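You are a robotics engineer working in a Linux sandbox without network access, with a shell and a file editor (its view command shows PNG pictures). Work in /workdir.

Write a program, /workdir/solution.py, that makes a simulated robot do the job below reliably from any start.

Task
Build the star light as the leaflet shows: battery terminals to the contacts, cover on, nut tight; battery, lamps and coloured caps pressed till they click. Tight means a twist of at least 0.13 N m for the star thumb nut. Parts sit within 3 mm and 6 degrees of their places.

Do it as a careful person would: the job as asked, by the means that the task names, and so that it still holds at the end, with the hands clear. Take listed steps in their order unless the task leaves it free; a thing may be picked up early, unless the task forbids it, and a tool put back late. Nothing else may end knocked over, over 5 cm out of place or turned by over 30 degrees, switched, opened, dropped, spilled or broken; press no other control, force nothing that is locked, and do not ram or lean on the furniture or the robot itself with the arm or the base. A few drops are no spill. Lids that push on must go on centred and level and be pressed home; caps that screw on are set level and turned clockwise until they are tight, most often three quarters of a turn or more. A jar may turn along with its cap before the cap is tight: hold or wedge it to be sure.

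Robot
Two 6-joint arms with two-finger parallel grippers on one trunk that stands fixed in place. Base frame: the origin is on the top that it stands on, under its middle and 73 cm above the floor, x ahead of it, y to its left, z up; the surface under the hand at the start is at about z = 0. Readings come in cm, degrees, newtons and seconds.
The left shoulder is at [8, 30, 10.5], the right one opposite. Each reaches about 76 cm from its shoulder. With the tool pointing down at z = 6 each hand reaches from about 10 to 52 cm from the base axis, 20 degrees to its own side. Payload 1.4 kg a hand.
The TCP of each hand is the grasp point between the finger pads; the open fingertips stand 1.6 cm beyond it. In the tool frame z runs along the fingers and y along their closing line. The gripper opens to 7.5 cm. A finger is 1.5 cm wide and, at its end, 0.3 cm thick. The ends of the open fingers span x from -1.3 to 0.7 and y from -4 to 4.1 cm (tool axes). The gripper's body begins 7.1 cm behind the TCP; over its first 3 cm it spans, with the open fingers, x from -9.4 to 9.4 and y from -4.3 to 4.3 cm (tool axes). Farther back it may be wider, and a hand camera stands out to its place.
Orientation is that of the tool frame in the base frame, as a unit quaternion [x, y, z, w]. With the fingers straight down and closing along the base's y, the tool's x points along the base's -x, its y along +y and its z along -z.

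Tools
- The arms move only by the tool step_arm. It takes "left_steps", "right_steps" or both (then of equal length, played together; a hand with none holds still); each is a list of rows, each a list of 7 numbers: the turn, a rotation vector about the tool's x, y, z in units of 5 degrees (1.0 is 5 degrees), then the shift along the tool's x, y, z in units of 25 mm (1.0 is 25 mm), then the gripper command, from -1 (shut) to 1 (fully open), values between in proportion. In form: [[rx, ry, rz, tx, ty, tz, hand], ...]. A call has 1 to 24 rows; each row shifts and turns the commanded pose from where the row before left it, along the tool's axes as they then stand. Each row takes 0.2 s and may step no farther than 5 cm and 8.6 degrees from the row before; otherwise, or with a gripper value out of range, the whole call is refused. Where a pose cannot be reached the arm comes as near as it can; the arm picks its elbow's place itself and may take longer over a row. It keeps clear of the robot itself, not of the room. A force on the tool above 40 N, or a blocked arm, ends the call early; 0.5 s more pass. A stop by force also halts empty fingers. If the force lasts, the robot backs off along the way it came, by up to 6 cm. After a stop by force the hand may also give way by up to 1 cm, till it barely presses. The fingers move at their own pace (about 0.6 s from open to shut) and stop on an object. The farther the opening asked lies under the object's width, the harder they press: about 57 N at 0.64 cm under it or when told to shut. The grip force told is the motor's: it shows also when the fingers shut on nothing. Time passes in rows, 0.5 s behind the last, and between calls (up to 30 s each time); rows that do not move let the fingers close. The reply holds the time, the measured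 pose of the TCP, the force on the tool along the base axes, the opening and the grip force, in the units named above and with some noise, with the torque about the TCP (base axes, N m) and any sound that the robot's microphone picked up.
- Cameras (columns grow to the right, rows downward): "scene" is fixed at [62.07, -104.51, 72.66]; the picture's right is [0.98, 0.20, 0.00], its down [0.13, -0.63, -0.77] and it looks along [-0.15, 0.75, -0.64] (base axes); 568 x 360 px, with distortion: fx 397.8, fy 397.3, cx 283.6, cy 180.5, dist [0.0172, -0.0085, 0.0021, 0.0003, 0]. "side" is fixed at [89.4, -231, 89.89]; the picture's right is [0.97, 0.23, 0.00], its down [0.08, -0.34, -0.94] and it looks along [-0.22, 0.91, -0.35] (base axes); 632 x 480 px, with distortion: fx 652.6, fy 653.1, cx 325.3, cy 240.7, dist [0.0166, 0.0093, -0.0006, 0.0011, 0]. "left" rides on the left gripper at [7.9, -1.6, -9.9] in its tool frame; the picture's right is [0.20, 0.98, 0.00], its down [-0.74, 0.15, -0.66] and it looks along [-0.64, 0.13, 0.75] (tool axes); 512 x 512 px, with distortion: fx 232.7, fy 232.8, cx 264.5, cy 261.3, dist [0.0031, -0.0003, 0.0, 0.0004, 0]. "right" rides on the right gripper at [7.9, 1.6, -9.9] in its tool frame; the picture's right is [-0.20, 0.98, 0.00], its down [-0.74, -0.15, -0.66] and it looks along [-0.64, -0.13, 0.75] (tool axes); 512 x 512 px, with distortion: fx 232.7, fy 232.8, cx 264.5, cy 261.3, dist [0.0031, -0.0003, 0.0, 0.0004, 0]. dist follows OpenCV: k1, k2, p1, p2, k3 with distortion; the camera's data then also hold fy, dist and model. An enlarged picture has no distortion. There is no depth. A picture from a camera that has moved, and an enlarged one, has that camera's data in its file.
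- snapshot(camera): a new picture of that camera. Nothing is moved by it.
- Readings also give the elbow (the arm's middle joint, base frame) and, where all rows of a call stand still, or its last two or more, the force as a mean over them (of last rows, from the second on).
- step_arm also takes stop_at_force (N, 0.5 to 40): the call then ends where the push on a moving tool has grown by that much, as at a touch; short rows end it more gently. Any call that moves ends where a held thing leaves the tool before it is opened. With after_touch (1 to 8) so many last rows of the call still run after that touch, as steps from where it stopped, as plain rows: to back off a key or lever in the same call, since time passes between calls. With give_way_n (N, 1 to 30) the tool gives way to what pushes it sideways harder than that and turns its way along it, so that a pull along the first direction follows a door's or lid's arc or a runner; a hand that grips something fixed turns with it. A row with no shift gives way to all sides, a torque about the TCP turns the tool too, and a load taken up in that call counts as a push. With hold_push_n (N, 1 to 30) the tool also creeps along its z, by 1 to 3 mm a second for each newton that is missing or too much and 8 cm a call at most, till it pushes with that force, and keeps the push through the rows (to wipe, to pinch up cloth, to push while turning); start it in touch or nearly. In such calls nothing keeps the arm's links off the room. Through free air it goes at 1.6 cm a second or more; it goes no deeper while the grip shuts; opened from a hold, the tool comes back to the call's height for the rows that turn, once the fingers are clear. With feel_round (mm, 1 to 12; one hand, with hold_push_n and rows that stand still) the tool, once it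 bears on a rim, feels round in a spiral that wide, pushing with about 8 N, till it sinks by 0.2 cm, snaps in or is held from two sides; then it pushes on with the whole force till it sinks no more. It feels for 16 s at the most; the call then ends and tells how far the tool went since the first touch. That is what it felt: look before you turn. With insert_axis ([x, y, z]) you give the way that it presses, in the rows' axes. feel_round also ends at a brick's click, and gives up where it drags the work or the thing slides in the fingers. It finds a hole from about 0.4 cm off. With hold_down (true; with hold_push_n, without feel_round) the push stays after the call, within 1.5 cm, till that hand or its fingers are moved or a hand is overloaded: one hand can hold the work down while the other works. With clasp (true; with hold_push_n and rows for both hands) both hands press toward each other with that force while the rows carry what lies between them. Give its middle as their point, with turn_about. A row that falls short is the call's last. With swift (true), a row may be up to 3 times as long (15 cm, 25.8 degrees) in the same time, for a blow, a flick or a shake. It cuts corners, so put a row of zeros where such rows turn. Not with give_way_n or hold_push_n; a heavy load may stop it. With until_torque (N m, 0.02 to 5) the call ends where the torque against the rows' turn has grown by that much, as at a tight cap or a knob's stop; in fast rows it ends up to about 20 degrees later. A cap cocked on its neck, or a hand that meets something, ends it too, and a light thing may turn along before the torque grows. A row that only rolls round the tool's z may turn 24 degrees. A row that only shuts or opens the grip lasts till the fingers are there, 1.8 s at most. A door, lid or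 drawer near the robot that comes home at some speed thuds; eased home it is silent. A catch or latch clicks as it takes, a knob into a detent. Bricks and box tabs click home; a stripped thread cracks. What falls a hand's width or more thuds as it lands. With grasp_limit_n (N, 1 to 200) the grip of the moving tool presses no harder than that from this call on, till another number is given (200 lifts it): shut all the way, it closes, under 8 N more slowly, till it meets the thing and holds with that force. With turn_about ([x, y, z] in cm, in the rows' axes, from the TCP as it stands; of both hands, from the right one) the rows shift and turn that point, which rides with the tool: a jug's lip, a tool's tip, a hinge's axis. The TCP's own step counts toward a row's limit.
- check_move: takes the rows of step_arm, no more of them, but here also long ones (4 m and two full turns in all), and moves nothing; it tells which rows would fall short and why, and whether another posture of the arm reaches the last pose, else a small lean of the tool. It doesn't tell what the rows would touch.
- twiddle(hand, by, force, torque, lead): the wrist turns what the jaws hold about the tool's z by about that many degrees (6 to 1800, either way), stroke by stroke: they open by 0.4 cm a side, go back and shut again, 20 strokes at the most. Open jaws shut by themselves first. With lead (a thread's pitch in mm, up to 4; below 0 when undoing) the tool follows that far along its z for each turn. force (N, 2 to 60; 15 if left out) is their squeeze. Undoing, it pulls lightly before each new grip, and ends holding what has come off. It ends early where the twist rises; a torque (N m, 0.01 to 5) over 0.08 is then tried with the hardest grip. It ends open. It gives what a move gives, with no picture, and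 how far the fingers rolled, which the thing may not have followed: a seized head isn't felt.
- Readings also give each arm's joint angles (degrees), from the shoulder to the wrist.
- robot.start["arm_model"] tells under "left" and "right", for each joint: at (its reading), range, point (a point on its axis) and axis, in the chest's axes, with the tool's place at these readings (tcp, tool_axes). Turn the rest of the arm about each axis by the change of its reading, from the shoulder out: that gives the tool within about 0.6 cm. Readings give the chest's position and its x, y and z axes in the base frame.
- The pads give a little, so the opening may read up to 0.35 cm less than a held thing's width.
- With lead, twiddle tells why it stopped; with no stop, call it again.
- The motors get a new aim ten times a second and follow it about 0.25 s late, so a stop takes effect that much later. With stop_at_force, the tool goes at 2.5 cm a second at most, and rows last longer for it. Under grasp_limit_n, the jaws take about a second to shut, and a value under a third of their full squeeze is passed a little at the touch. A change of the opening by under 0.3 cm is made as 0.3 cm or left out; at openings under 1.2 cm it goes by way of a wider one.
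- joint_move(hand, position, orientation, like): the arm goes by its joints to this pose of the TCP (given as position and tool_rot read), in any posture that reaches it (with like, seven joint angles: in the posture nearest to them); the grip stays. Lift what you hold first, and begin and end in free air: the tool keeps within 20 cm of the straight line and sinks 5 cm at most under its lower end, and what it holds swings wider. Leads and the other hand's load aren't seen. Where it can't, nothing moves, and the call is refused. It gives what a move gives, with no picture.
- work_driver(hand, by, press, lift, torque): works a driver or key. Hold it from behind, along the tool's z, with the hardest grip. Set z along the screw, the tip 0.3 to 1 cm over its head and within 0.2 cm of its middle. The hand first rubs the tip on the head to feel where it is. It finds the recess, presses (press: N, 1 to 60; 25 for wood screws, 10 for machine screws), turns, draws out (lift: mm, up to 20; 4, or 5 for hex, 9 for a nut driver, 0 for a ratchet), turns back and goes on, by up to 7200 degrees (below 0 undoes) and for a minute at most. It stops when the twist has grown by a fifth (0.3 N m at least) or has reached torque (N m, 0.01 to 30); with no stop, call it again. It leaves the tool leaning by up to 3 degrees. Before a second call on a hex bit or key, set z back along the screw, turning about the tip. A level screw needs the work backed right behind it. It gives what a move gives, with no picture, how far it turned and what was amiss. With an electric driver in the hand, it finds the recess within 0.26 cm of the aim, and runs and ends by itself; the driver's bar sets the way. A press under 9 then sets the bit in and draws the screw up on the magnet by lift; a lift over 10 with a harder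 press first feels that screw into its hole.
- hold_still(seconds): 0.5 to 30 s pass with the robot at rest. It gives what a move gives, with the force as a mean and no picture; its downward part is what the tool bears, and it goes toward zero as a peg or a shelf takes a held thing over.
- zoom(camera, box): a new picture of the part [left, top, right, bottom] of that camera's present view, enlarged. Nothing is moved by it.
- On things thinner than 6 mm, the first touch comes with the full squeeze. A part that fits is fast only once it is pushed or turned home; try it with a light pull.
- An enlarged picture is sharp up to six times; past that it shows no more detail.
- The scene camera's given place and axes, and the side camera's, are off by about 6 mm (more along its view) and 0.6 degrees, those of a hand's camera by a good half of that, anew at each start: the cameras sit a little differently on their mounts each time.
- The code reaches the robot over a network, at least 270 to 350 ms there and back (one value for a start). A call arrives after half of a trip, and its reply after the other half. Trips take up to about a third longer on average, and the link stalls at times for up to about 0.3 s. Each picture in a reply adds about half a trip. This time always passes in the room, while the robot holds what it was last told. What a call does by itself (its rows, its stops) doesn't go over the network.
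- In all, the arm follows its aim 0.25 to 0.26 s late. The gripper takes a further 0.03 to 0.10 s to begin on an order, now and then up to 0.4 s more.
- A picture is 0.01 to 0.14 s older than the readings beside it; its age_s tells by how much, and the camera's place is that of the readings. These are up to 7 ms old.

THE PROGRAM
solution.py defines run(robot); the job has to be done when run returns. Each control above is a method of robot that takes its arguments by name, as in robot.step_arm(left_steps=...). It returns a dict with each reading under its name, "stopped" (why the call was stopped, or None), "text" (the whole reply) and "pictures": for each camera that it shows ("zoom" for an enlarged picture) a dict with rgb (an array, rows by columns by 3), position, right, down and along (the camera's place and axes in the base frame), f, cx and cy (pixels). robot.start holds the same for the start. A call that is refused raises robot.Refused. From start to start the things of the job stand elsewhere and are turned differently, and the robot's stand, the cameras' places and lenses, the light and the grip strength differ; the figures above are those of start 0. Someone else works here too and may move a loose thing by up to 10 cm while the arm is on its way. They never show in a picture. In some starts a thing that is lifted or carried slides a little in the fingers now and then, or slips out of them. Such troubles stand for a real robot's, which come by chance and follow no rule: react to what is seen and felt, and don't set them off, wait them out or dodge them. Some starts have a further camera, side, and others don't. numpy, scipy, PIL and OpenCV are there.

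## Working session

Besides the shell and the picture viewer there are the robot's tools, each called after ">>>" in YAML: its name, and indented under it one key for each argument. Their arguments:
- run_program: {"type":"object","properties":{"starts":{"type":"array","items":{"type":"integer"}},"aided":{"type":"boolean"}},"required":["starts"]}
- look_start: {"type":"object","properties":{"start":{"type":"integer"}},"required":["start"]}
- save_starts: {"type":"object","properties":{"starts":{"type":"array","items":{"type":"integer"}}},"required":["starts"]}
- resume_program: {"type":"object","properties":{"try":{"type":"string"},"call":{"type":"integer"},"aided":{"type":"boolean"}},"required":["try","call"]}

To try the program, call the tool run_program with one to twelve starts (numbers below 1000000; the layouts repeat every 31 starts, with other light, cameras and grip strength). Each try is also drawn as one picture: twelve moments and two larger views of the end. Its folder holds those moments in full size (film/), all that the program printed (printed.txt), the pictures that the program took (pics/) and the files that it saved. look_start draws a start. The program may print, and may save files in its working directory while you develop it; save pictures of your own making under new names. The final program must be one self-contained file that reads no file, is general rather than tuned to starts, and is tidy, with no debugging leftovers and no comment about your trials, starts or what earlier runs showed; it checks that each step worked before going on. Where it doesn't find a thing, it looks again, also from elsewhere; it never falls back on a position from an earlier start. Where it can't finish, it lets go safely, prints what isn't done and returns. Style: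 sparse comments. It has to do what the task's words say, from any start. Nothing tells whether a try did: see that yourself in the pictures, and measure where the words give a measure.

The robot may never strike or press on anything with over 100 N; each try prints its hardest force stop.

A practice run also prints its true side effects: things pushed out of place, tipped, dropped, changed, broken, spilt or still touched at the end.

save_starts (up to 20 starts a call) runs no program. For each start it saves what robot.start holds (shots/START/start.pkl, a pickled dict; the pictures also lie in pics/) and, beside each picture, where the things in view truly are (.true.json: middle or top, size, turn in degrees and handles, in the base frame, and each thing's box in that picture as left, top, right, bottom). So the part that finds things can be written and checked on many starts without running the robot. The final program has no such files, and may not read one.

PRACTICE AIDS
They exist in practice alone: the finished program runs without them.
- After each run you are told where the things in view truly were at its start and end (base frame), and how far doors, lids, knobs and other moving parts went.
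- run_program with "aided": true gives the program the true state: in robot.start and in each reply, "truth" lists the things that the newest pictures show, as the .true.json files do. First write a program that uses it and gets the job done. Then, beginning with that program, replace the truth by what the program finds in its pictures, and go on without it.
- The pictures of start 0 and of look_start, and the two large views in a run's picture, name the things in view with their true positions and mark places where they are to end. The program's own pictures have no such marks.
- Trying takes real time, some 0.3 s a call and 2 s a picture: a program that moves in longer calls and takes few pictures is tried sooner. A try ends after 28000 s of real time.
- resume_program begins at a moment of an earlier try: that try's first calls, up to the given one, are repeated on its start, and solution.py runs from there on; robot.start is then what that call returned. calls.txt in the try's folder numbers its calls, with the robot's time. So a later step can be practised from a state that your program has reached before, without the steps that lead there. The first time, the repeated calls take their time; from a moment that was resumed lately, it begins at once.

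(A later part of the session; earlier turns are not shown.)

```bash
cd /workdir && cat src/i_find.py src/l_job.py
```

```text
# ----------------------------------------------------------- finding parts

SPOTS = np.c_[grid(np.arange(-52, 55, 3), np.arange(-33, 24, 3)).T, np.ones(36 * 19)]
SURE = 0.36


class Finder(Bench):
    """Keeps track of where the loose parts lie."""

    def loose(self):
        return [part for part in self.parts if part.body and part.place is None and part is not self.held]

    def missing(self):
        return [part for part in self.parts if not part.body and part is not self.held]

    def close_up(self, kind, point):
        return self.arm.zoom(point, 2 * kind.radius + 5)

    def support(self, point, part=None):
        """The heights that a part with its middle at this point rests on: the ground's, or another part's."""
        heights = self.space(part).heights
        return heights if lookup(self.ground, point) < lookup(heights, point) < point[2] else self.ground

    def recognise(self, kind, view, point):
        return identify(kind, view, point, self.scenery(), self.support(point))

    def confirm(self, part):
        """Takes a close look at a part where it was last seen; forgets it if it is gone.

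        From a flat angle the look can't follow a big move, but shows how wrong the arm is about the table's height.
        """
        kind, others, T, ground = part.kind, self.scenery(part), part.body.T, self.support(part.body.p, part)
        view = self.close_up(kind, part.body.p)
        flat, scale = view.steepness(part.body.p) < 0.6, 40 / kind.radius ** 0.8
        stayed = refit(kind, T, [view], others, ground, (16, 8, 4, 3), 0.2, 2.5, scale, 0.25 if flat else 0.04)
        moved = stayed if stayed.merit > 0.75 else identify(kind, view, part.body.p, others, ground)
        fit, part.body = moved if moved.merit > max(stayed.merit + 0.08, SURE - 0.04) else stayed, None
        log('confirm', kind.name, round(stayed.merit, 2), round(moved.merit, 2), untwist(inv(T) @ fit.T), fit.T[:3, 3], fit.T[2, :3]); dump(view, 'confirm', [kind.shape.at(fit.T)], others, start=T, kind=kind.name)  #DBG
        jumped = norm(fit.T[:3, 3] - T[:3, 3]) > 1.2 or angle_between(fit.T[:3, 2], T[:3, 2]) > 25
        if fit.merit < 0.22 or flat and jumped and fit is not stayed:
            return False
        seen = refit(kind, fit.T, [view], others, ground, (6, 4, 3), 0.1, 2, 1.4 * scale).T
        self.sag = seen[2, 3] - T[2, 3] if flat and fit is stayed else 0.0
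        part.put(shift(z=-self.sag) @ seen)
        return True

    def examine(self, view, focus=None):
        """Checks the known parts against a picture, and looks closely at what may be a missing or moved one."""
        seen = []
        for part in self.loose():
            others = self.scenery(part)
            near = view.scale(part.body.p) > 5.5 and view.steepness(part.body.p) > 0.4
            if near and likeness(part.body, view, others)[0] > 0.75:
                ground = self.support(part.body.p, part)
                fit = refit(part.kind, part.body.T, [view], others, ground, (10, 5, 3), 0.3, 8, 14)
                if fit.merit > SURE - 0.06 and norm(fit.T[:3, 3] - part.body.p) < 0.7 or self.confirm(part):
                    seen.append(part)
        found, tried = candidates(view, {part.kind for part in self.parts}, self.scenery(), self.ground), []
        for kind, point in found:
            wanted = any(part.kind is kind for part in self.missing()) or focus is not None and norm(point - focus) < 9
            known = any(norm((point - part.body.p)[:2]) < part.kind.radius for part in self.parts
                        if part.body and (part.kind is kind or not part.fitted and part.kind is not COVER))
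            if not wanted or known or view.steepness(point) < 0.4 or any(norm(point - other) < 1 for other in tried):
                continue
            if self.recognise(kind, view, point).merit < 0.2:
                continue
            tried.append(point)
            close = self.close_up(kind, point)
            fit = max((self.recognise(rival, close, place) for rival, place in found if norm(place - point) < 2.5),
                      key=lambda fit: fit.merit)
            unseen = [part for part in self.missing() + self.loose() if part.kind is fit.kind and part not in seen]
            log('cand', kind.name, point, fit.kind.name, round(fit.merit, 2), len(unseen))  #DBG
            doubt = 0.025 * sum(norm((point - spot)[:2]) < 1.5 for spot in self.empty_spots)
            if unseen and fit.merit > SURE + doubt + 0.05 * (fit.kind is not LAMP):
                part = min(unseen, key=lambda part: norm(part.body.p - point) if part.body else 0)
                if not part.body or fit.merit > 0.55:
                    part.put(fit.T)
                    seen.append(part)
                    dump(close, 'found', [part.body], self.scenery(part))  #DBG

    def survey(self, enough, looks=16):
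        """Looks round, from ever new places, until `enough` holds."""
        arm, times = self.arm, np.zeros(len(SPOTS))
        if self.lookouts is None:
            targets = [np.array([x, y, 1]) for x in (-34, -22, 0, 22, 36) for y in (-16, -4, 8, 16)]
            self.lookouts = np.vstack([self.viewpoints(target, (22, 27, 33), 42) for target in targets])
        choices = self.lookouts[::len(self.lookouts) // 1500 + 1]
        sight = np.clip((self.in_sight(choices, SPOTS) - 5) / 2, 0, 1)
        steep = unit(apply(arm.tool(choices), arm.mount[:3, 3])[:, None] - SPOTS)[..., 2]
        sight *= np.clip((steep - 0.45) / 0.35, 0, 1)
        for _ in range(looks):
            if enough():
                return
            worth = sum(self.whereabouts(part) for part in self.missing()) * 0.25 ** times
            k = np.argmax(sight @ worth / (150 + effort(choices, arm.q)))
            self.travel(arm.tool(choices[k]))
            view = arm.snapshot()
            if self.star is STAR:
                self.calibration.add(view, self.bodies())
            log('survey', choices[k], [p.kind.name for p in self.missing()])  #DBG
            self.examine(view)
            times += sight[k]
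            sight[effort(choices, choices[k]) < 20] = 0

    @staticmethod
    def whereabouts(part):
        """How likely a missing part is to lie at each spot: first of all near where it was last seen."""
        off_mat = norm(np.maximum(np.abs(SPOTS[:, :2] - (0, 1)) - (34, 16), 0))
        weight = np.where(np.abs(SPOTS[:, 0]) > 15, 1, 0.15) / (1 + (off_mat / 8) ** 3)
        if part.last_seen is not None:
            weight = 0.4 * part.searched * weight + 1 / (1 + (norm((SPOTS - part.last_seen)[:, :2]) / 9) ** 4)
        return weight / weight.sum()
# ---------------------------------------------------------------- the job

class Builder(Fitter):
    """Works through the leaflet's steps."""

    def too_far(self, part, grip):
        return norm((apply(self.arm.kit, part.body.p) - self.arm.base)[:2]) > 66 and grip.cost + 3 * part.failures > 21

    def moved_first(self, part, grip):
        """Draws or shoves a part along the table if even the best grip on it is poor; tells whether it did."""
        far, hemmed_in = self.too_far(part, grip), grip.cost + 4 * len(part.bad_grips) > 45
        if (far or hemmed_in) and part.times_moved < 4 + part.failures:
            part.times_moved += 1
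            if far and self.draw_nearer(part) or self.shove(part):
                return True
        if not np.isfinite(grip.cost):
            part.body = None
            raise Trouble(f"no grip on the {part.kind.name}")
        return False

    def easiest(self, parts):
        """The part to take up next and the grip on it; it may be one that lies in the way of these."""
        grips = [self.plan(part, self.space(part)) for part in parts]
        k = np.argmin([grip.cost + 3 * part.failures for part, grip in zip(parts, grips)])
        part = self.current = parts[k]
        log('CHOOSE', part.kind.name, np.array([grip.cost for grip in grips]))  #DBG
        if np.isfinite(grips[k].cost) or self.too_far(part, grips[k]):
            return part, grips[k]
        alone = self.plan(part, Space(self.ground, [other.body for other in self.parts if other.fitted]))
        for other in self.loose() if np.isfinite(alone.cost) else []:
            rooms = Space(0 * self.ground, [other.body]).hand_rooms(alone.T, alone.width, 1.0, 0.4)
            in_the_way = other is not part and min(rooms) < 0.1
            if in_the_way and np.isfinite((grip := self.plan(other, self.space(other))).cost):
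                return other, grip
        return part, grips[k]

    def advance(self, todo):
        """Does the next thing that one of these parts needs."""
        if self.star_lost:
            self.find_star()
        elif self.held:
            if self.held not in todo or not self.fit():
                self.set_down()
        elif lost := [part for part in self.missing() if not part.searched]:
            self.survey(lambda: all(part.body for part in lost), 5)
            for part in lost:
                part.searched = not part.body
        elif placed := [part for part in todo if part.place is not None]:
            self.current = placed[0]
            self.make_fast(placed[0])
        elif seen := [part for part in todo if part.body]:
            part, grip = self.easiest(seen)
            if not self.moved_first(part, grip) and (not self.pick(part, grip) or part not in todo):
                self.set_down()
        else:
            self.survey(lambda: any(part.body for part in todo))
            if not any(part.body for part in todo):
                self.empty_spots.clear()
                raise Trouble(f"the {todo[0].kind.name} was not found")

    def recover(self):
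        """Gets the hand free after a step went wrong."""
        arm, part = self.arm, self.held
        arm.send(np.zeros((4, 6)))
        if part and (arm.width < EMPTY or part.place is not None):
            if part.place is None:
                part.last_seen = apply(arm.T, PADS)
            self.held = None
        if not self.held and arm.opening == 0 and arm.width > EMPTY:
            arm.set_opening(min(arm.width + 1, FULL_OPEN))
        if (height := apply(arm.T, TIPS)[2]) < 9:
            self.lift(min(10 - height, 4.5))

    def complete(self, group):
        troubles = steps = 0
        while todo := [part for part in group if not part.fitted]:
            self.current, steps = self.held or todo[0], steps + 1
            if steps > 30 + 12 * len(group):
                raise Trouble(f"the {self.current.kind.name} could not be brought to its place")
            try:
                self.advance(todo)
                checkpoint(self, [p.kind.name for p in self.parts if p.fitted][-1:])  #DBG
            except (Trouble, ValueError) as trouble:
                log('TROUBLE', trouble); isinstance(trouble, Trouble) or print(__import__('traceback').format_exc())  #DBG
                print(f"Setback: {trouble}.")
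                troubles += 1
                self.current.failures += 1
                self.recover()
                if troubles > 8 + 2 * len(group):
                    raise

    def build(self):
        self.park_other_arm()
        self.calibrate()
        self.survey(lambda: not self.missing())
        checkpoint(self, 'surveyed')  #DBG
        self.assemble()

    def assemble(self):
        for kinds in ([BATTERY], [COVER], [NUT], [LAMP], CAPS.values()):
            self.complete([part for part in self.parts if part.kind in kinds])

    def withdraw(self):
        """Lays down what is still held and takes the hand clear of the work."""
        arm = self.arm
        for _ in range(3 if len(self.perches) else 0):
            try:
                if self.held:
                    self.set_down()
                return self.travel(arm.tool(self.perches[effort(self.perches, arm.q).argmin()]))
            except Trouble:
                self.recover()
        if self.held:
            arm.go(shift(z=-arm.T[2, 3]) @ arm.T, stop_at_force=8)
            self.let_go(arm.width + 1)


def run(robot):
    builder = Builder(robot)
    robot.bench = builder  #DBG
    try:
        builder.build()
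    except Exception as trouble:
        isinstance(trouble, Trouble) or print(__import__('traceback').format_exc())  #DBG
        print(f"Stopped: {trouble}.")
    builder.withdraw()
    left = [part.kind.name for part in builder.parts if not part.fitted]
    print(f"Not fitted: {', '.join(left)}." if left else "The star light is built.")
```

```bash
cd /workdir && cat src/f_parts.py src/h_plan.py
```

```text
# ------------------------------------------------------------------- parts

# A way to lie: the part's turn, the turnings-over it then needs, and the lean from which it still falls to lie so.
Rest = namedtuple("Rest", "axis angle turns lean", defaults=(0, 0))


class Kind:
    """A sort of part: shape, main colours, ways to lie, the force to hold it with and points to pinch it at."""

    def __init__(self, name, solids, colours, rests, squeeze, spine=(0 * Z,), is_round=True):
        self.name, self.shape, self.colours, self.is_round = name, Body(solids), colours, is_round
        self.rests, self.squeeze, self.spine = [Rest(*rest) for rest in rests], squeeze, np.array(spine)
        self.spins = pose(rot(Z, np.arange(0, 360, 10))) if is_round else np.eye(4)[None]
        self.skin = np.vstack([skin(solid.points, 0.5) for solid in solids])
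        self.radius = norm(self.shape.points).max()
        self.grips, self.widths, self.grip_costs = np.zeros((0, 4, 4)), np.zeros(0), np.zeros(0)

    def add_grips(self, closings, depths, heights=(None,), cost=0.0):
        """Tool poses, in the part's frame, that close along a direction.

        The pads meet it `depth` beyond the TCP, at a height on its z or else where it is widest.
        """
        for closing, (i, height), (j, depth) in itertools.product(closings, enumerate(heights), enumerate(depths)):
            extent = self.shape.points @ closing
            touched = [self.shape.points[np.abs(extent - end) < 0.02].mean(0) for end in (extent.min(), extent.max())]
            middle = np.mean(touched, 0) if height is None else height * Z
            angles = np.r_[0:360:15, 130, 140, 220, 230] if cost == 0 else np.r_[0:360:15]
            angles = angles[:1] if self.is_round and abs(closing[2]) > 0.99 else angles
            frame = swing(Y, closing) if closing[1] > -0.99 else rot(Z, 180)
            self.grips = np.vstack([self.grips, pose(frame @ rot(Y, angles), middle) @ shift(z=-depth)])
            self.widths = np.r_[self.widths, np.full(len(angles), np.ptp(extent))]
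            self.grip_costs = np.r_[self.grip_costs, np.full(len(angles), cost + 0.4 * i + 0.8 * j)]
        return self

    def add_places(self, points, tip, hover, entry, inside):
        """Its places on the star and the point of it that leads.

        Then heights over a place: to line up at, where it may first meet a rim, and under which it has gone in.
        """
        self.places, self.tip = [shift(*point) for point in points], np.array(tip, float)
        self.hover, self.entry, self.inside = hover, entry, inside
        return self

    def lying(self, R, xy, ground):
        """The pose in which the part, turned so, comes to bear on the ground."""
        points = self.skin @ R.T + (*xy, 0)
        return pose(R, (*xy, (lookup(ground, points) - points[:, 2]).max()))

    def yaws(self, rest, step):
        return [0] if self.is_round and rest.angle % 180 == 0 else range(0, 360, step)

    def layings(self, xy, ground, step):
        """Ways to lay it down, the best first: a cost, the pose to let go in and the pose it comes to rest in."""
        leans = [(Y, 0), *itertools.product([Y] if self.is_round else [X, Y], (0.5, -0.5, 1, -1))]
        ways = [(12 * rest.turns + (3 + abs(share) * rest.lean / 15) * (share != 0), rest, axis, share * rest.lean)
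                for rest in self.rests for axis, share in leans if rest.lean or not share]
        for cost, rest, axis, lean in sorted(ways, key=lambda way: way[0]):
            for yaw in self.yaws(rest._replace(angle=rest.angle + lean), step):
                turns = rot(Z, yaw) @ rot(axis, np.array([lean, 0])) @ rot(rest.axis, rest.angle)
                yield cost, *(self.lying(R, xy, ground) for R in turns)

    def tools(self, P, grips):
        """Tool poses for some grips on the part at the pose P: a row for each, a round part spun about its axis."""
        level = np.arctan2(P[2, 1], P[2, 0]) / DEG if self.is_round and abs(P[2, 2]) < 0.97 else 0.0
        return P @ pose(rot(Z, level)) @ self.spins @ grips[:, None]

    def faces(self, closing):
        """For closing directions in the part's frame, the nearest ones along which pads lie flat on it."""
        if self.is_round:
            return np.stack([unit(closing * (1, 1, 0)), np.where(closing < 0, -1, 1) * Z], -2)
        return np.where(closing < 0, -1, 1)[..., None] * np.eye(3)

    def width(self, closing):
        return np.ptp(closing @ self.shape.points.T, axis=-1)

    def settled(self, in_hand, width):
        """The part's pose in the tool's frame once the fingers have closed to this width and turned it to suit."""
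        faces = self.faces(in_hand[1, :3])
        face = faces[np.argmin(np.abs(self.width(faces) - 0.1 - width) + angle_between(faces, in_hand[1, :3]) / 60)]
        if abs(self.width(face) - 0.1 - width) > 0.25:
            return in_hand
        return pose(swing(in_hand[:3, :3] @ face, Y) @ in_hand[:3, :3], in_hand[:3, 3])


def askew(directions, axes, angle):
    return [rot(axis, sign * angle) @ d for d in directions for axis in axes for sign in (1, -1)]


LAMP = (Kind("lamp", lamp_solids(), [COLLAR, CREAM], [(Y, 90), (Y, 0, 0.5)], 32,
             np.outer((0, 0.6, -0.6, 1.1, -1.1), Z))
        .add_grips([Y], [1.15, 1.35], [0.1]).add_grips([Z, -Z], [1.1, 1.3], cost=4)
        .add_grips(askew([Y], [X], 15), [1.15], [0], 4)
        .add_places([(*polar(SOCKET_RING, a), SOCKET_TOP + 0.51) for a in SOCKETS.values()], -1.4 * Z, 2.2, 1.1, 0.7))
NUT = (Kind("nut", nut_solids(), [BRASS, (245, 230, 125), (140, 100, 30)], [(Y, 0, 0, 40), (Y, 90, 0, 14)], 25)
       .add_grips([Y], [1.15, 1.4]).add_grips([Z, -Z], [0.8], cost=3)
       .add_places([(STUD_X, 0, FLOOR + 3.0)], -0.7 * Z, 2.1, 1.0, 0.7))
BATTERY = (Kind("battery", battery_solids(), [NAVY, (100, 145, 190)],
                [(X, 0, 0, 44), (X, 90, 1, 20), (X, -90, 1, 20), (Y, 90, 1.2, 10), (X, 180, 2)], 35,
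                np.outer((0, -1, 1.4), X), False)
           .add_grips([Y, -Y], [1.75, 1.9], [0]).add_grips([X, -X, Z, -Z], [1.2], cost=2)
           .add_places([(-0.93, 0, FLOOR + 0.86)], -0.8 * Z, 1.7, 0.6, 0.33))
COVER = (Kind("cover", cover_solids(), [TEAL],
              [(X, 0, 0, 50), (X, 90, 1), (X, -90, 1), (Y, 90, 1, 8), (Y, -90, 1, 8), (X, 180, 2)], 25,
              np.outer((0, -2, 2), X), False)
         .add_grips([Y, -Y], [1.3, 1.8]).add_grips([Z, -Z], [0.5], cost=2)
         .add_places([(0, 0, FLOOR + 1.15)], (STUD_X, 0, 1), 3.7, 1.1, 0.45))
CAPS = {name: Kind(f"{name} cap", cap_solids(colour), [colour], [(Y, 90, 0, 30), (Y, 0), (Y, 180, 1), (Y, 147, 9)], 20,
                   np.outer((-0.4, 0.7, -1.2, -1.9), Z))
        .add_grips([Y], [0.5, 1.1], [0.1, -0.7, -1.4]).add_grips([Z, -Z], [-0.4], cost=5)
        .add_grips(askew([Y], [X], 15), [0.7], [-0.4], 4)
        .add_places([(*polar(SOCKET_RING, SOCKETS[name]), FLOOR + 2.26)], -2.2 * Z, 3.8, 1.3, 0.8)
        for name, colour in CAP_COLOURS.items()}


class Part:
    def __init__(self, kind):
        self.kind, self.body, self.in_hand, self.last_seen = kind, None, None, None
        self.place, self.fitted, self.searched = None, False, False
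        self.failures = self.tries = self.strokes = self.times_moved = 0
        self.bad_grips, self.laid_at = [], []

    def put(self, T):
        self.body, self.last_seen, self.searched = self.kind.shape.at(T), T[:3, 3], False


def terrain(ground, xy, radius):
    """The usual height under a disc, and the way downhill if there is a step in it."""
    a = np.arange(40) * 2.4
    around = radius * np.sqrt(np.arange(40) / 39)[:, None] * np.c_[np.cos(a), np.sin(a)]
    heights = lookup(ground, xy + around)
    downhill = unit(np.r_[(heights.mean() - heights) @ around, 0]) if np.ptp(heights) > 0.3 else None
    return float(np.median(heights)), downhill


def is_level(ground, kind, T):
    return terrain(ground, T[:2, 3], kind.radius)[1] is None


def markings(body, view, others):
    """For a part's inner rim and hole, as far as they face the camera: share of the outline, and how clear they are."""
    places, normals, contrast, origin = outline(body, view, others, 3)
    for marked in (origin[:, 0] == k for k in (1, 2)):
        if marked.sum() > 3:
            response = edge_response(view, view.project(places[marked]), normals[marked], contrast[marked], 3, 1)
            yield marked.mean(), nearest_edges(response, 3)[1].mean()


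def right_way_round(T, view):
    """The nut's pose, reversed if need be: only on its underside a countersink's edge runs round the hole."""
    facing = unit(view.T[:3, 3] - T[:3, 3]) @ T[:3, 2]
    if abs(facing) < 0.3 or view.scale(T[:3, 3]) < 30:
        return T
    middles = grid(*[np.linspace(-0.2, 0.2, 27)] * 2, [0.7 * np.sign(facing)]).T[:, None]
    light = np.log(8 + view.rgb[..., :2].mean(-1))
    circles = [np.float32(view.project(apply(T, middles + lathe([(r, 0)])))) for r in np.linspace(0.29, 0.42, 4)]
    inside, edge, outside = np.abs(np.diff([cv2.remap(light, c, None, cv2.INTER_LINEAR) for c in circles], axis=0))
    share = np.clip((edge - np.maximum(inside, outside)) / 0.07, 0, 1).mean(1).max()
    return T @ pose(rot(X, 180)) if (share > 0.53 if facing > 0 else share < 0.42) else T


def rated(fit, kind, views, others):
    """Gives a fit its merit. Only their markings tell which way round a cap, the cover or the nut lies."""
    if kind is NUT and views:
        fit.T = right_way_round(fit.T, views[0].whole)
    body = kind.shape.at(fit.T)
    agreement = np.mean([likeness(body, view, others)[1] for view in views] or 0)
    support = crispness(body, views[0], others) ** 2 if kind is LAMP and views else fit.support
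    fit.kind, fit.merit = kind, (support * agreement) ** 0.5
    for share, clear in markings(body, views[0], others) if views and kind in (COVER, *CAPS.values()) else ():
        fit.merit += 0.25 * (clear - 0.55) if kind is COVER else share * max(clear - 0.2, 0)
    return fit


def refit(kind, T, views, others, ground, reaches=(12, 6, 4, 3), spread=0.5, turn=12.0, scale=22, height=0.04):
    """Fits a part that lies on the ground near the pose T."""
    views = [crop for view in views if (crop := view.crop(T[:3, 3], 2 * kind.radius + 5, scale))]
    height, lean = (height, 0.7) if is_level(ground, kind, T) else (0.2, min(turn, 10.0))
    fit = Fit(kind.shape.at(T), views, others, [spread, spread, height, lean, lean, turn],
              reaches=reaches, slack=0.06, step=4, shaded=kind is LAMP)
    return rated(fit, kind, views, others)


def identify(kind, view, point, others, ground):
    """The best of all ways in which a part may lie where the view shows its middle, or that of its main colour."""
    scale, pixel, fits = 31 / kind.radius ** 0.8, view.project(point), []
    level, downhill = terrain(ground, point[:2], kind.radius + 0.3)
    leans = [np.eye(3)] if downhill is None else rot(np.cross(Z, downhill), np.array([0, 20, 48]))
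    spots = [0 * Z] + {LAMP: [0.9 * Z], BATTERY: [0.9 * X]}.get(kind, [])
    for rest, lean, spot in itertools.product(kind.rests, leans, spots):
        for yaw in kind.yaws(rest, 30):
            R = lean @ rot(Z, yaw) @ rot(rest.axis, rest.angle)
            low, seen = level - (kind.skin @ R[2]).min(), R @ spot
            T = kind.lying(R, (view.onto(pixel, low + seen[2])[0] - seen)[:2], ground)
            beside_wall = T[2, 3] > low + 1.5
            T[:3, 3] = view.onto(pixel, (low if beside_wall else min(T[2, 3], low + 0.5)) + seen[2])[0] - seen
            fits.append(refit(kind, T, [view], others, ground, (20, 10, 5, 3), 0.25 * kind.radius + 0.2, 15, scale))
    fits.sort(key=lambda fit: -fit.merit)
    return max((refit(kind, fit.T, [view], others, ground, (10, 5, 4, 3), 0.2, 6, 1.5 * scale) for fit in fits[:6]),
               key=lambda fit: fit.merit)


def between_fingers(kind, start, view, others):
    """Fits a held part near the pose `start`; a big slip is believed only where it shows clearly."""
    pads = view.hand[0].T @ pose(rot(Y, -36), PADS)

    def fitted(T, reaches, sigma, scale):
        crop = view.crop(T[:3, 3], 2 * kind.radius + 4, scale / kind.radius ** 0.7)
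        fit = Fit(kind.shape.at(T), [crop], others, sigma, pads, reaches, step=4, shaded=kind is LAMP)
        return rated(fit, kind, [crop], others)

    firm = np.array([0.25, 0.06, 0.04 * kind.radius ** 0.5, 0.6, 1, 0.6])
    fit = fitted(start, (20, 10, 6, 4, 3), firm, 50)
    log('in hand', kind.name, round(fit.merit, 2), round(fit.support, 2), fit.move, 'at', (inv(view.hand[0].T) @ fit.T)[:3, 3])  #DBG
    if fit.merit < 0.6 and kind is not LAMP:
        turns = [pads @ pose(rot(axis, angle)) @ inv(pads) @ start for axis in (X, Y, Z) for angle in (-25, 25)]
        slipped = max((fitted(T, (24, 12, 6, 4, 3), [0.5, 0.1, 0.3, 7, 15, 7], 35) for T in [start] + turns),
                      key=lambda fit: fit.merit)
        slipped = fitted(slipped.T, (6, 4, 3), 2 * firm, 50)
        log('   or', round(slipped.merit, 2), round(slipped.support, 2), untwist(inv(pads) @ slipped.T @ inv(start) @ pads))  #DBG
        fit = slipped if slipped.merit > max(fit.merit + 0.17, 0.45) else fit
    if kind in CAPS.values():
        over = fitted(fit.T @ pose(rot(X, 180), -0.8 * Z), (16, 8, 4, 3), [0.5, 0.1, 0.5, 7, 10, 7], 35)
        log('   over', round(over.merit, 2))  #DBG
        fit = over if over.merit > max(fit.merit + 0.04, 0.6) else fit
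    return fit


def candidates(view, kinds, others, ground):
    """Patches of the parts' colours that nothing known accounts for: kind and place, likeliest first."""
    eye, coarse = view.T[:3, 3], grid(*(np.arange(1.5, n, 4) for n in view.size[::-1])).T[:, ::-1]
    expected = cast([KEEP_OUT] + others + view.hand, eye, view.rays(coarse))[1]

    def where(*colours):
        mask = np.any([(expected == colour).all(1) for colour in colours], 0).reshape(-1, (view.size[0] + 2) // 4)
        return cv2.resize(mask.astype(np.uint8), tuple(view.size), interpolation=cv2.INTER_NEAREST)

    def grown(mask):
        return cv2.dilate(mask, np.ones((7, 7))).astype(bool)

    smooth = cv2.GaussianBlur(view.rgb, (0, 0), 1)
    tones, table, found = tone(smooth), where(MAT, WOOD, WHITE, GREY, SLATE, TEAL) & ~grown(where(GOLD)), []
    as_ground = np.min([misfit(tones, colour, 0.7, 1.2) for colour in (MAT, WOOD, (165, 135, 85), BLACK, WHITE)], 0)
    as_ground = np.where(grown(where(TEAL)), np.minimum(as_ground, misfit(tones, TEAL, 0.7, 1.4)), as_ground)
    for kind in kinds:
        off = np.min([misfit(tones, colour, 0.85, 1.3) for colour in kind.colours], 0)
        if kind is LAMP:
            palest = smooth.min(-1)
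            pale = cv2.morphologyEx(palest, cv2.MORPH_TOPHAT, np.ones((31, 31)))
            beside_dark = cv2.erode(smooth[..., 0], np.ones((21, 21))) < 175
            mask = (pale > 25) & (palest > 140) & (off < 0.04) & beside_dark & ~grown(where(WHITE, GREY))
            yellow = (smooth[..., 0] + smooth[..., 1]) / 2 - smooth[..., 2]
            on_star = where(WHITE, GREY).astype(bool)
            if on_star.any():
                mask |= on_star & (yellow > np.median(yellow[on_star]) + 16) & (off < 0.04)
            off = 0.1 - pale / 1000
        else:
            mask = off < np.minimum(as_ground, 0.08)
        mask = cv2.morphologyEx(mask.astype(np.uint8) & table, cv2.MORPH_OPEN, np.ones((3, 3)))
        count, labels, stats, middles = cv2.connectedComponentsWithStats(mask)
        for k in range(1, count):
            _, behind, depth = cast(others, eye, ray := view.rays(middles[k:k + 1]))
            level = eye[2] + ray[0, 2] * depth[0] if (behind == TEAL).all() else BOARD_TOP
            point = view.onto(middles[k], level + kind.radius / 2)[0]
            size = np.log(stats[k, cv2.CC_STAT_AREA] / view.scale(point) ** 2 / (1.3 * kind.radius ** 2))
            longest = stats[k, 2:4].max() / view.scale(point)
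            if size > -1.8 and longest < 4 * kind.radius and view.scale(point) > 3.5 and lookup(ground, point) < 6:
                found.append((abs(size) + 30 * off[labels == k].mean() + 3 * (kind is LAMP), kind, point))
    return [entry[1:] for entry in sorted(found, key=lambda entry: entry[0])]
# ---------------------------------------------------------------- planning

# Room left beside the part and round the fingers, and what a tight fit costs.
CLEARANCES = ((1.6, 0.6, 0.0), (1.0, 0.4, 1.0), (0.7, 0.2, 3.0), (0.45, 0.0, 7.0))
STAGES = [(-19, -5), (19, -5), (-22, -10), (22, -10), (0, -12), (-25, -3), (26, -3), (-22, 3), (23, 3), (-28, -9),
          (-16, -2), (16, -2), (0, -22), (-8, -21), (8, -21), (16, -21)]


def from_above(T):
    return (T[..., 2, 2] < -0.4) & (np.abs(T[..., 2, 1]) < 0.66)


Grip = namedtuple("Grip", "cost T opening width direct")


class Choice:
    """For each row of tool poses: the best of them, its cost and the opening it allows.

    `dislike` gives an added cost for postures.
    """

    def __init__(self, arm, space, T, widths, wanted=True, dislike=None):
        cost, extra = np.full(T.shape[:2], np.inf), np.zeros(T.shape[:2])
        at = np.argwhere(from_above(T) & np.reshape(wanted, (-1, 1)))
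        q = arm.joints(T[tuple(at.T)])
        leeway = arm.leeway(q)
        at, q, leeway = (a[leeway > 1.5] for a in (at, q, leeway))
        at, q, leeway = (a[space.link_room(arm.links(q)) > 0] for a in (at, q, leeway))
        poses = T[tuple(at.T)]
        base = 6 * np.abs(poses[:, 2, 1]) + 1.5 * (1 + poses[:, 2, 2]) + (np.maximum(18 - leeway, 0) / 9) ** 2
        base += dislike(q) if dislike else effort(q, arm.q) / 300
        for opening, margin, price in CLEARANCES[::-1]:
            body_room, finger_room = space.hand_rooms(poses, widths[at[:, 0]], opening, margin)
            free = (body_room > 0.1) & (finger_room > 0.1) & (widths[at[:, 0]] + opening < FULL_OPEN + 0.3)
            free[free] = arm.admits(q[free], widths[at[free, 0]] + opening)
            at, q, poses, base = at[free], q[free], poses[free], base[free]
            cost[tuple(at.T)], extra[tuple(at.T)] = base + price + 3 * np.maximum(0.9 - body_room[free], 0), opening
        best = np.arange(len(T)), cost.argmin(1)
        self.cost, self.T, self.widths = cost[best], T[best], widths
        self.opening = np.minimum(widths + extra[best], FULL_OPEN)

    def best(self, more=0.0):
        k = np.argmin(cost := self.cost + more)
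        return k, Grip(cost[k], self.T[k], self.opening[k], self.widths[k], False)


def odd_grip(arm, space, kind, P, azimuth, dislike):
    """The best of many less tidy grips, for a part that is hard to get at: askew, or with the very fingertips."""
    R = wrist_turns(azimuth, range(-12, 66, 3), range(-48, 49, 8), range(-112, 113, 7))
    R = R[from_above(R)]
    closing = R[:, :, 1] @ P[:3, :3]
    extent, askance = closing @ kind.shape.points.T, angle_between(kind.faces(closing), closing[:, None]).min(1)
    half_height, best = np.ptp(kind.shape.points @ P[2, :3]) / 2, Grip(np.inf, None, 0, 0, False)
    for (i, rise), (j, point) in itertools.product(enumerate((-0.3, 0, 0.17, 0.33)), enumerate(kind.spine)):
        across = (extent.max(1) + extent.min(1)) / 2 - closing @ point
        tips = apply(P, point) + rise * half_height * Z + across[:, None] * R[:, :, 1]
        price = 8 + askance / 5 + i * (i + 1) / 1.5 + (5 * norm(point) if kind is LAMP else 0.4 * j)
        T = pose(R, tips - R @ TIPS)[:, None]
        choice = Choice(arm, space, T, np.ptp(extent, axis=1), price < best.cost, dislike)
        best = min(best, choice.best(price)[1], key=lambda grip: grip.cost)
    return best
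```

```bash
cd /workdir && cat src/j_handle.py
```

```text
# ---------------------------------------------------------- handling parts

# The step by which a part is held short of its place, the opening of fingers that hold nothing, a shove's length.
SHORT, EMPTY, SHOVE = shift(z=0.3), 0.7, 5


class Handler(Finder):
    """Takes parts up, turns them over and sets them down."""

    def final_grips(self, kind):
        """The grips in which a part can be fitted."""
        down = kind.grips[:, 2, 2]
        return (kind.grip_costs < 1.9) & (down < (-0.999 if kind in (BATTERY, COVER, NUT) else -0.5))

    def free_places(self, kind):
        return [place for place in kind.places if not any(part.place is place for part in self.parts)]

    def goal(self, place):
        """A pose just short of a place: the fingers have to be free that far."""
        return SHORT @ self.star.T @ place

    def grips_at(self, kind, P, space, wanted=True, dislike=None):
        return Choice(self.arm, space, kind.tools(P, kind.grips), kind.widths, wanted, dislike)

    def cost_to_fit(self, kind, space):
        return np.min([self.grips_at(kind, self.goal(place), space, self.final_grips(kind)).cost
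                       for place in self.free_places(kind)], 0)

    def stages(self, part, space):
        """Free places to set a part down on, the roomiest first."""
        spots = np.array(STAGES, float)
        level = lookup(self.ground, spots)
        room = [sum(space.room(np.r_[spot, z][None], radius) > -0.2 for radius in (2.6, 3.6, 5, 7))
                for spot, z in zip(spots, level)]
        way = norm(spots - part.last_seen[:2])
        used = sum(norm(spots - spot) < 1 for spot in part.laid_at)
        order = np.argsort(way / 20 + np.arange(len(spots)) / 10 + (level < 0.5) + used ** 2 - room)
        return [spots[k] for k in order if room[k] >= 2]

    def onward(self, kind, P, space, direct):
        """What it costs to fit a part that has been laid down at the pose P."""
        return min((self.grips_at(kind, P, space, np.isfinite(direct)).cost + kind.grip_costs + direct).min(), 15)

    def cost_to_lay(self, kind, P, space, wanted):
        """For each grip, about what it costs to let go at the pose P. Elsewhere the arm's reach may be better."""
        T = kind.tools(P, kind.grips)
        free = from_above(T) & wanted[:, None]
        hopeless = ~free.any(1)
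        free[free] = np.minimum(*space.hand_rooms(T[free], kind.widths[free.nonzero()[0]], 0.45, 0)) > 0.2
        cost = np.minimum(self.grips_at(kind, P, space, free.any(1)).cost, 10) / 2
        return np.where(free.any(1), cost, 20 + 25 * hopeless)

    def plan(self, part, space, chosen=None):
        """The best grip on a part; one that was chosen before is not given up lightly."""
        arm, kind, P = self.arm, part.kind, part.body.T

        def dislike(q):
            failed = sum(4 * (effort(q, bad) < 22) for bad in part.bad_grips)
            if chosen is None:
                return failed + effort(q, arm.q) / 100
            return failed + np.minimum(effort(q, arm.joints(chosen, True)) / 5, 4)

        here, direct = self.grips_at(kind, P, space, True, dislike), self.cost_to_fit(kind, space)
        bare, detour, regrip = Space(self.ground, []), np.full(len(direct), np.inf), np.inf
        for price, release, laid in kind.layings(STAGES[-1], self.ground, 90):
            price += 6 + 3 * len(part.laid_at)
            if price > (here.cost + kind.grip_costs + np.minimum(direct, detour)).min():
                break
            price += self.onward(kind, laid, bare, direct)
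            to_lay = self.cost_to_lay(kind, SHORT @ release, bare, np.isfinite(here.cost))
            detour, regrip = np.minimum(detour, price + to_lay), min(regrip, price)
        k, grip = here.best(kind.grip_costs + np.minimum(direct, detour))
        if here.cost.min() < 6:
            grip = grip._replace(cost=min(grip.cost, 30))
        elif grip.cost > regrip + 10:
            odd = odd_grip(arm, space, kind, P, self.azimuth(P[:3, 3]), dislike)
            if odd.cost + regrip < grip.cost:
                return odd._replace(cost=odd.cost + regrip)
        return grip._replace(direct=direct[k] <= detour[k])

    def above(self, T, height):
        return self.arm.tool(self.arm.raised(T, height, self.arm.way_up(T))[-1])

    def lower(self, T, point, heights=(2.2, 1.1, 0.5), within=0.07):
        """Comes down on a pose in steps, each of which corrects what the soft joints left."""
        arm, up = self.arm, self.arm.way_up(T)
        for height in heights:
            if arm.aim(self.above(T, height), point, stop_at_force=15):
                return False
            log('  lower', height, arm.miss(T, point), untwist(inv(T) @ arm.T)[3:], arm.reading('ft_force'))  #DBG
        for _ in range(3):
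            if norm(np.cross(arm.miss(T, point), up)) < within:
                break
            arm.aim(self.above(T, heights[-1]), point, stop_at_force=15)
            log('  lower+', arm.miss(T, point), untwist(inv(T) @ arm.T)[3:])  #DBG
        return True

    def lift(self, height):
        T = self.arm.T
        return self.arm.follow(self.arm.raised(T, height, self.arm.way_up(T)), 2)

    def pick(self, part, grip):
        """Looks at a part again from just above it and takes it up; tells whether it can be fitted in that grip."""
        arm, kind, change = self.arm, part.kind, np.full(6, np.inf)
        try:
            for _ in range(5):
                arm.opening = min(grip.opening + 1.5, FULL_OPEN)
                if norm(change[:3]) > 1.5 or norm(change[3:]) > 15:
                    self.travel(self.above(grip.T, max(6.8 - grip.T[2, 3] - 1.6 * grip.T[2, 2], 4)))
                if norm(change[:3]) < 2 and norm(change[3:]) < 45:
                    break
                before, grip = grip, self.reconsider(part, grip)
                change = untwist(inv(before.T) @ grip.T)
                log('plan', kind.name, round(grip.cost, 1), 'open', round(grip.opening, 2), 'width', round(grip.width, 2), grip.direct, 'tool z', grip.T[:3, 2], 'y', grip.T[:3, 1], change)  #DBG
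            else:
                raise Trouble(f"no settled grip on the {kind.name}")
            self.grasp(part, grip, shift(z=self.sag), kind.squeeze, deep=kind is LAMP and not grip.direct)
        except Trouble:
            part.bad_grips.append(arm.joints(grip.T, True))
            raise
        part.body, part.bad_grips = None, []
        self.lift(4)
        return grip.direct

    def on_stud(self, body):
        off = body.p - apply(self.star.T, NUT.places[0][:3, 3])
        return norm(off[:2]) < 0.6 and abs(off[2]) < 0.8 and abs(body.T[2, 2]) > 0.98

    def reconsider(self, part, grip):
        """The grip to take after a new look at the part and its neighbours."""
        last = part.body.p
        self.examine(self.arm.snapshot(), last)
        if not part.body or not self.confirm(part):
            raise Trouble(f"the {part.kind.name} has moved")
        if part.kind is NUT and self.on_stud(part.body):
            part.place = NUT.places[0]
            part.put(self.star.T @ part.place)
            raise Trouble("the nut has fallen onto the stud, whose thread may hold it")
        if np.isfinite((new := self.plan(part, self.space(part), grip.T)).cost):
            return new
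        if norm(part.body.p - last) > 0.5:
            raise Trouble(f"no grip on the {part.kind.name}")
        return grip._replace(T=shift(*(part.body.p - last)) @ grip.T)

    def grasp(self, part, grip, error, squeeze, deep=False):
        """Comes down round a part from just above it and closes the fingers; `error` is what the last look showed.

        For a deep grip the fingertips feel for the ground, close in, and feel for it again.
        """
        arm, kind, T, P = self.arm, part.kind, error @ grip.T, error @ part.body.T
        arm.opening = grip.opening
        for _ in range(3 if self.lower(T, PADS) else 0):
            if arm.aim(T, PADS, stop_at_force=12) or arm.miss(T, PADS)[2] < 0.12:
                break
        log('  at grip', arm.miss(T, PADS), untwist(inv(T) @ arm.T)[3:], arm.reading('ft_force'))  #DBG
        if arm.miss(T, PADS)[2] > 0.4:
            raise Trouble(f"the fingers did not get down to the {kind.name}")
        if deep:
            arm.push(3)
            log('  deep', arm.miss(T, PADS), arm.reading('ft_force'))  #DBG
            if grip.opening > grip.width + 0.8:
                arm.set_opening(grip.width + 0.4)
                arm.push(3)
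                log('  deep', arm.miss(T, PADS), arm.reading('ft_force'))  #DBG
            P = shift(z=on_fingers(arm.T, BLADE, grip.width)[:, 2].min() - 0.15 - apply(P, kind.skin)[:, 2].min()) @ P
        arm.set_opening(0, grasp_limit_n=squeeze)
        part.in_hand = kind.settled(inv(arm.T) @ P, arm.width)
        part.in_hand[1, 3] = (inv(T) @ P)[1, 3]
        log('  closed', arm.width, round(grip.width, 2), arm.reading('grasp_force'), arm.miss(T, PADS))  #DBG
        if arm.width < EMPTY and part.place is None:
            self.empty_spots.append(part.body.p)
            part.body = None
        if not 1.0 < arm.width < grip.width + 0.5:
            raise Trouble(f"the {kind.name} was not gripped")
        self.held, part.tries = part, 0

    def draw_nearer(self, part):
        """Lays the side of a finger on a far-off part and pulls it nearer; tells whether there was a way to."""
        arm, azimuth = self.arm, self.azimuth(part.body.p)
        outwards, arm.opening = rot(Z, azimuth) @ X, 0
        R = wrist_turns(azimuth, (67, 70, 73, 76), (0, -10, 10), (90, -90))

        def touches():
            axis, points = part.body.T[:3, 2] * (1, 1, 0), part.body.points @ part.body.T[:3, :3].T
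            away = unit(axis * (axis @ outwards)) if abs(axis @ outwards) > 0.6 else outwards
            top = points[points[:, 2] > points[:, 2].max() - 0.1]
            end = part.body.p + (top @ away).max() * away + (top[:, 2].max() + 0.8) * Z
            return np.vstack([pose(R, end + beyond * outwards - R @ TIPS) for beyond in (1.8, 1.2, 0.6, 0)]), away

        q = arm.joints(touches()[0])
        if not (free := self.clear(q, self.space(part), 0.6) & (arm.leeway(q) > 2)).any():
            return False
        self.travel(shift(z=3) @ touches()[0][free.argmax()])
        if self.confirm(part):
            T, away = touches()
            T = shift(z=self.sag) @ T[free.argmax()]
            for height in (1.5, 0):
                arm.aim(shift(z=height) @ T, TIPS, stop_at_force=15)
                log('  over', arm.miss(T, TIPS), arm.reading('ft_force'), arm.q, free.argmax())  #DBG
            arm.push(3)
            log('  touch', arm.miss(T, TIPS), arm.reading('ft_force'), arm.q)  #DBG
            arm.push(3, 10, -4.8 * away)
            log('  drawn', arm.miss(T, TIPS), arm.reading('ft_force'), arm.q)  #DBG
            arm.go(shift(z=4) @ arm.T)
            part.body = None
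        return True

    def best_shove(self, part):
        """Where the shut fingertips start behind a part, and which way they push it, to leave it easy to grip."""
        arm, space, points = self.arm, self.space(part), apply(part.body.T, part.kind.skin)
        R = wrist_turns(self.azimuth(part.body.p), range(-12, 49, 12), range(-40, 41, 10), range(-105, 106, 15))
        least, best, with_part = np.inf, None, self.space()
        for way in rot(Z, np.arange(0, 360, 15)) @ X:
            start = np.r_[points[(points @ way).argmin(), :2], points[:, 2].min() + 0.45] - way
            T = pose(R, start - R @ TIPS)
            for step in range(SHOVE + 1):
                q = arm.joints(shift(*step * way) @ T)
                T = T[self.clear(q, space if step else with_part, 0.1) & (arm.leeway(q) > 4)]
            if len(T):
                flat = np.abs(T[:, :3, 1] @ way) - T[:, 2, 2] / 2
                there = self.grips_at(part.kind, shift(*(SHOVE - 1) * way) @ part.body.T, space)
                if (cost := min((there.cost + part.kind.grip_costs).min(), 30) - 10 * flat.max()) < least:
                    least, best = cost, (T[flat.argmax()], way)
        log('shove', part.kind.name, round(least, 1), best and (best[1], best[0][:3, 2], best[0][:3, 1]))  #DBG
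        return best

    def shove(self, part):
        """Pushes a part out of a spot where the fingers can't get round it; tells whether there was a way to."""
        arm = self.arm
        arm.set_opening(0)
        if not (best := self.best_shove(part)):
            return False
        self.travel(self.above(best[0], 5))
        if self.confirm(part) and (best := self.best_shove(part)):
            T, way = shift(z=self.sag) @ best[0], best[1]
            self.travel(self.above(T, 4))
            part.body, part.bad_grips = None, []
            if self.lower(T, TIPS, (2.2, 1, 0), 0.2):
                arm.go(shift(*SHOVE * way) @ T, 0.5, stop_at_force=12)
                log('  shoved', arm.miss(T, TIPS), arm.reading('ft_force'))  #DBG
            self.lift(5)
        return True

    def check_grip(self):
        if self.arm.width < EMPTY:
            raise Trouble(f"the {self.held.kind.name} slipped out")

    def look_in_hand(self):
        self.check_grip()
        part = self.held
        view = self.close_up(part.kind, apply(self.arm.T, part.in_hand[:3, 3]))
        tool = view.hand[0].T
        fit = between_fingers(part.kind, tool @ part.in_hand, view, self.scenery())
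        dump(view, 'hand', [part.kind.shape.at(fit.T)], self.scenery(), start=tool @ part.in_hand, kind=part.kind.name)  #DBG
        if fit.support > 0.22:
            part.in_hand = inv(tool) @ fit.T

    def holding_at(self, P, space, dislike=None):
        """The best way to hold the held part at the pose P."""
        T = self.held.kind.tools(P, inv(self.held.in_hand)[None])
        return Choice(self.arm, space, T, np.array([self.arm.width]), True, dislike).best()[1]

    def set_down(self):
        """Lays the held part where the next grip on it is a good one."""
        self.check_grip()
        arm, part, space = self.arm, self.held, self.space()
        kind, direct, least, best = part.kind, self.cost_to_fit(part.kind, space), np.inf, None
        for rank, spot in enumerate(self.stages(part, space)[:6]):
            as_held = [kind.lying(rot(Z, yaw) @ rot(X, 180) @ part.in_hand[:3, :3], spot, self.ground)
                       for yaw in range(0, 360, 40)]
            anyhow = ((45 + 10 * drop, shift(z=drop) @ P, P) for drop in (0, 0.6) for P in as_held)
            for price, release, P in itertools.chain(kind.layings(spot, self.ground, 20), anyhow):
                if price >= least:
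                    break
                grip = self.holding_at(SHORT @ release, space)
                cost = price + rank / 2 + grip.cost
                if cost < least and (cost := cost + self.onward(kind, P, space, direct)) < least:
                    least, best = cost, (grip, P)
            if least < 7 + 3 * rank:
                break
        if not best:
            raise Trouble(f"no place to set the {kind.name} down")
        grip, P = best
        log('set down', kind.name, round(least, 1), P[:3, 3], P[2, :3], grip.T[:3, 2], (grip.T @ part.in_hand)[2, :3])  #DBG
        T = inv(SHORT) @ grip.T
        self.travel(self.above(T, 2.5))
        self.lower(T, part.in_hand[:3, 3], (1.0,), 0.5)
        arm.aim(T, part.in_hand[:3, 3], stop_at_force=8)
        self.check_grip()
        part.put(P)
        part.laid_at.append(P[:2, 3])
        self.let_go(grip.opening)

    def let_go(self, opening):
        self.arm.set_opening(min(opening, FULL_OPEN))
        self.held = None
        self.lift(4.5)
```

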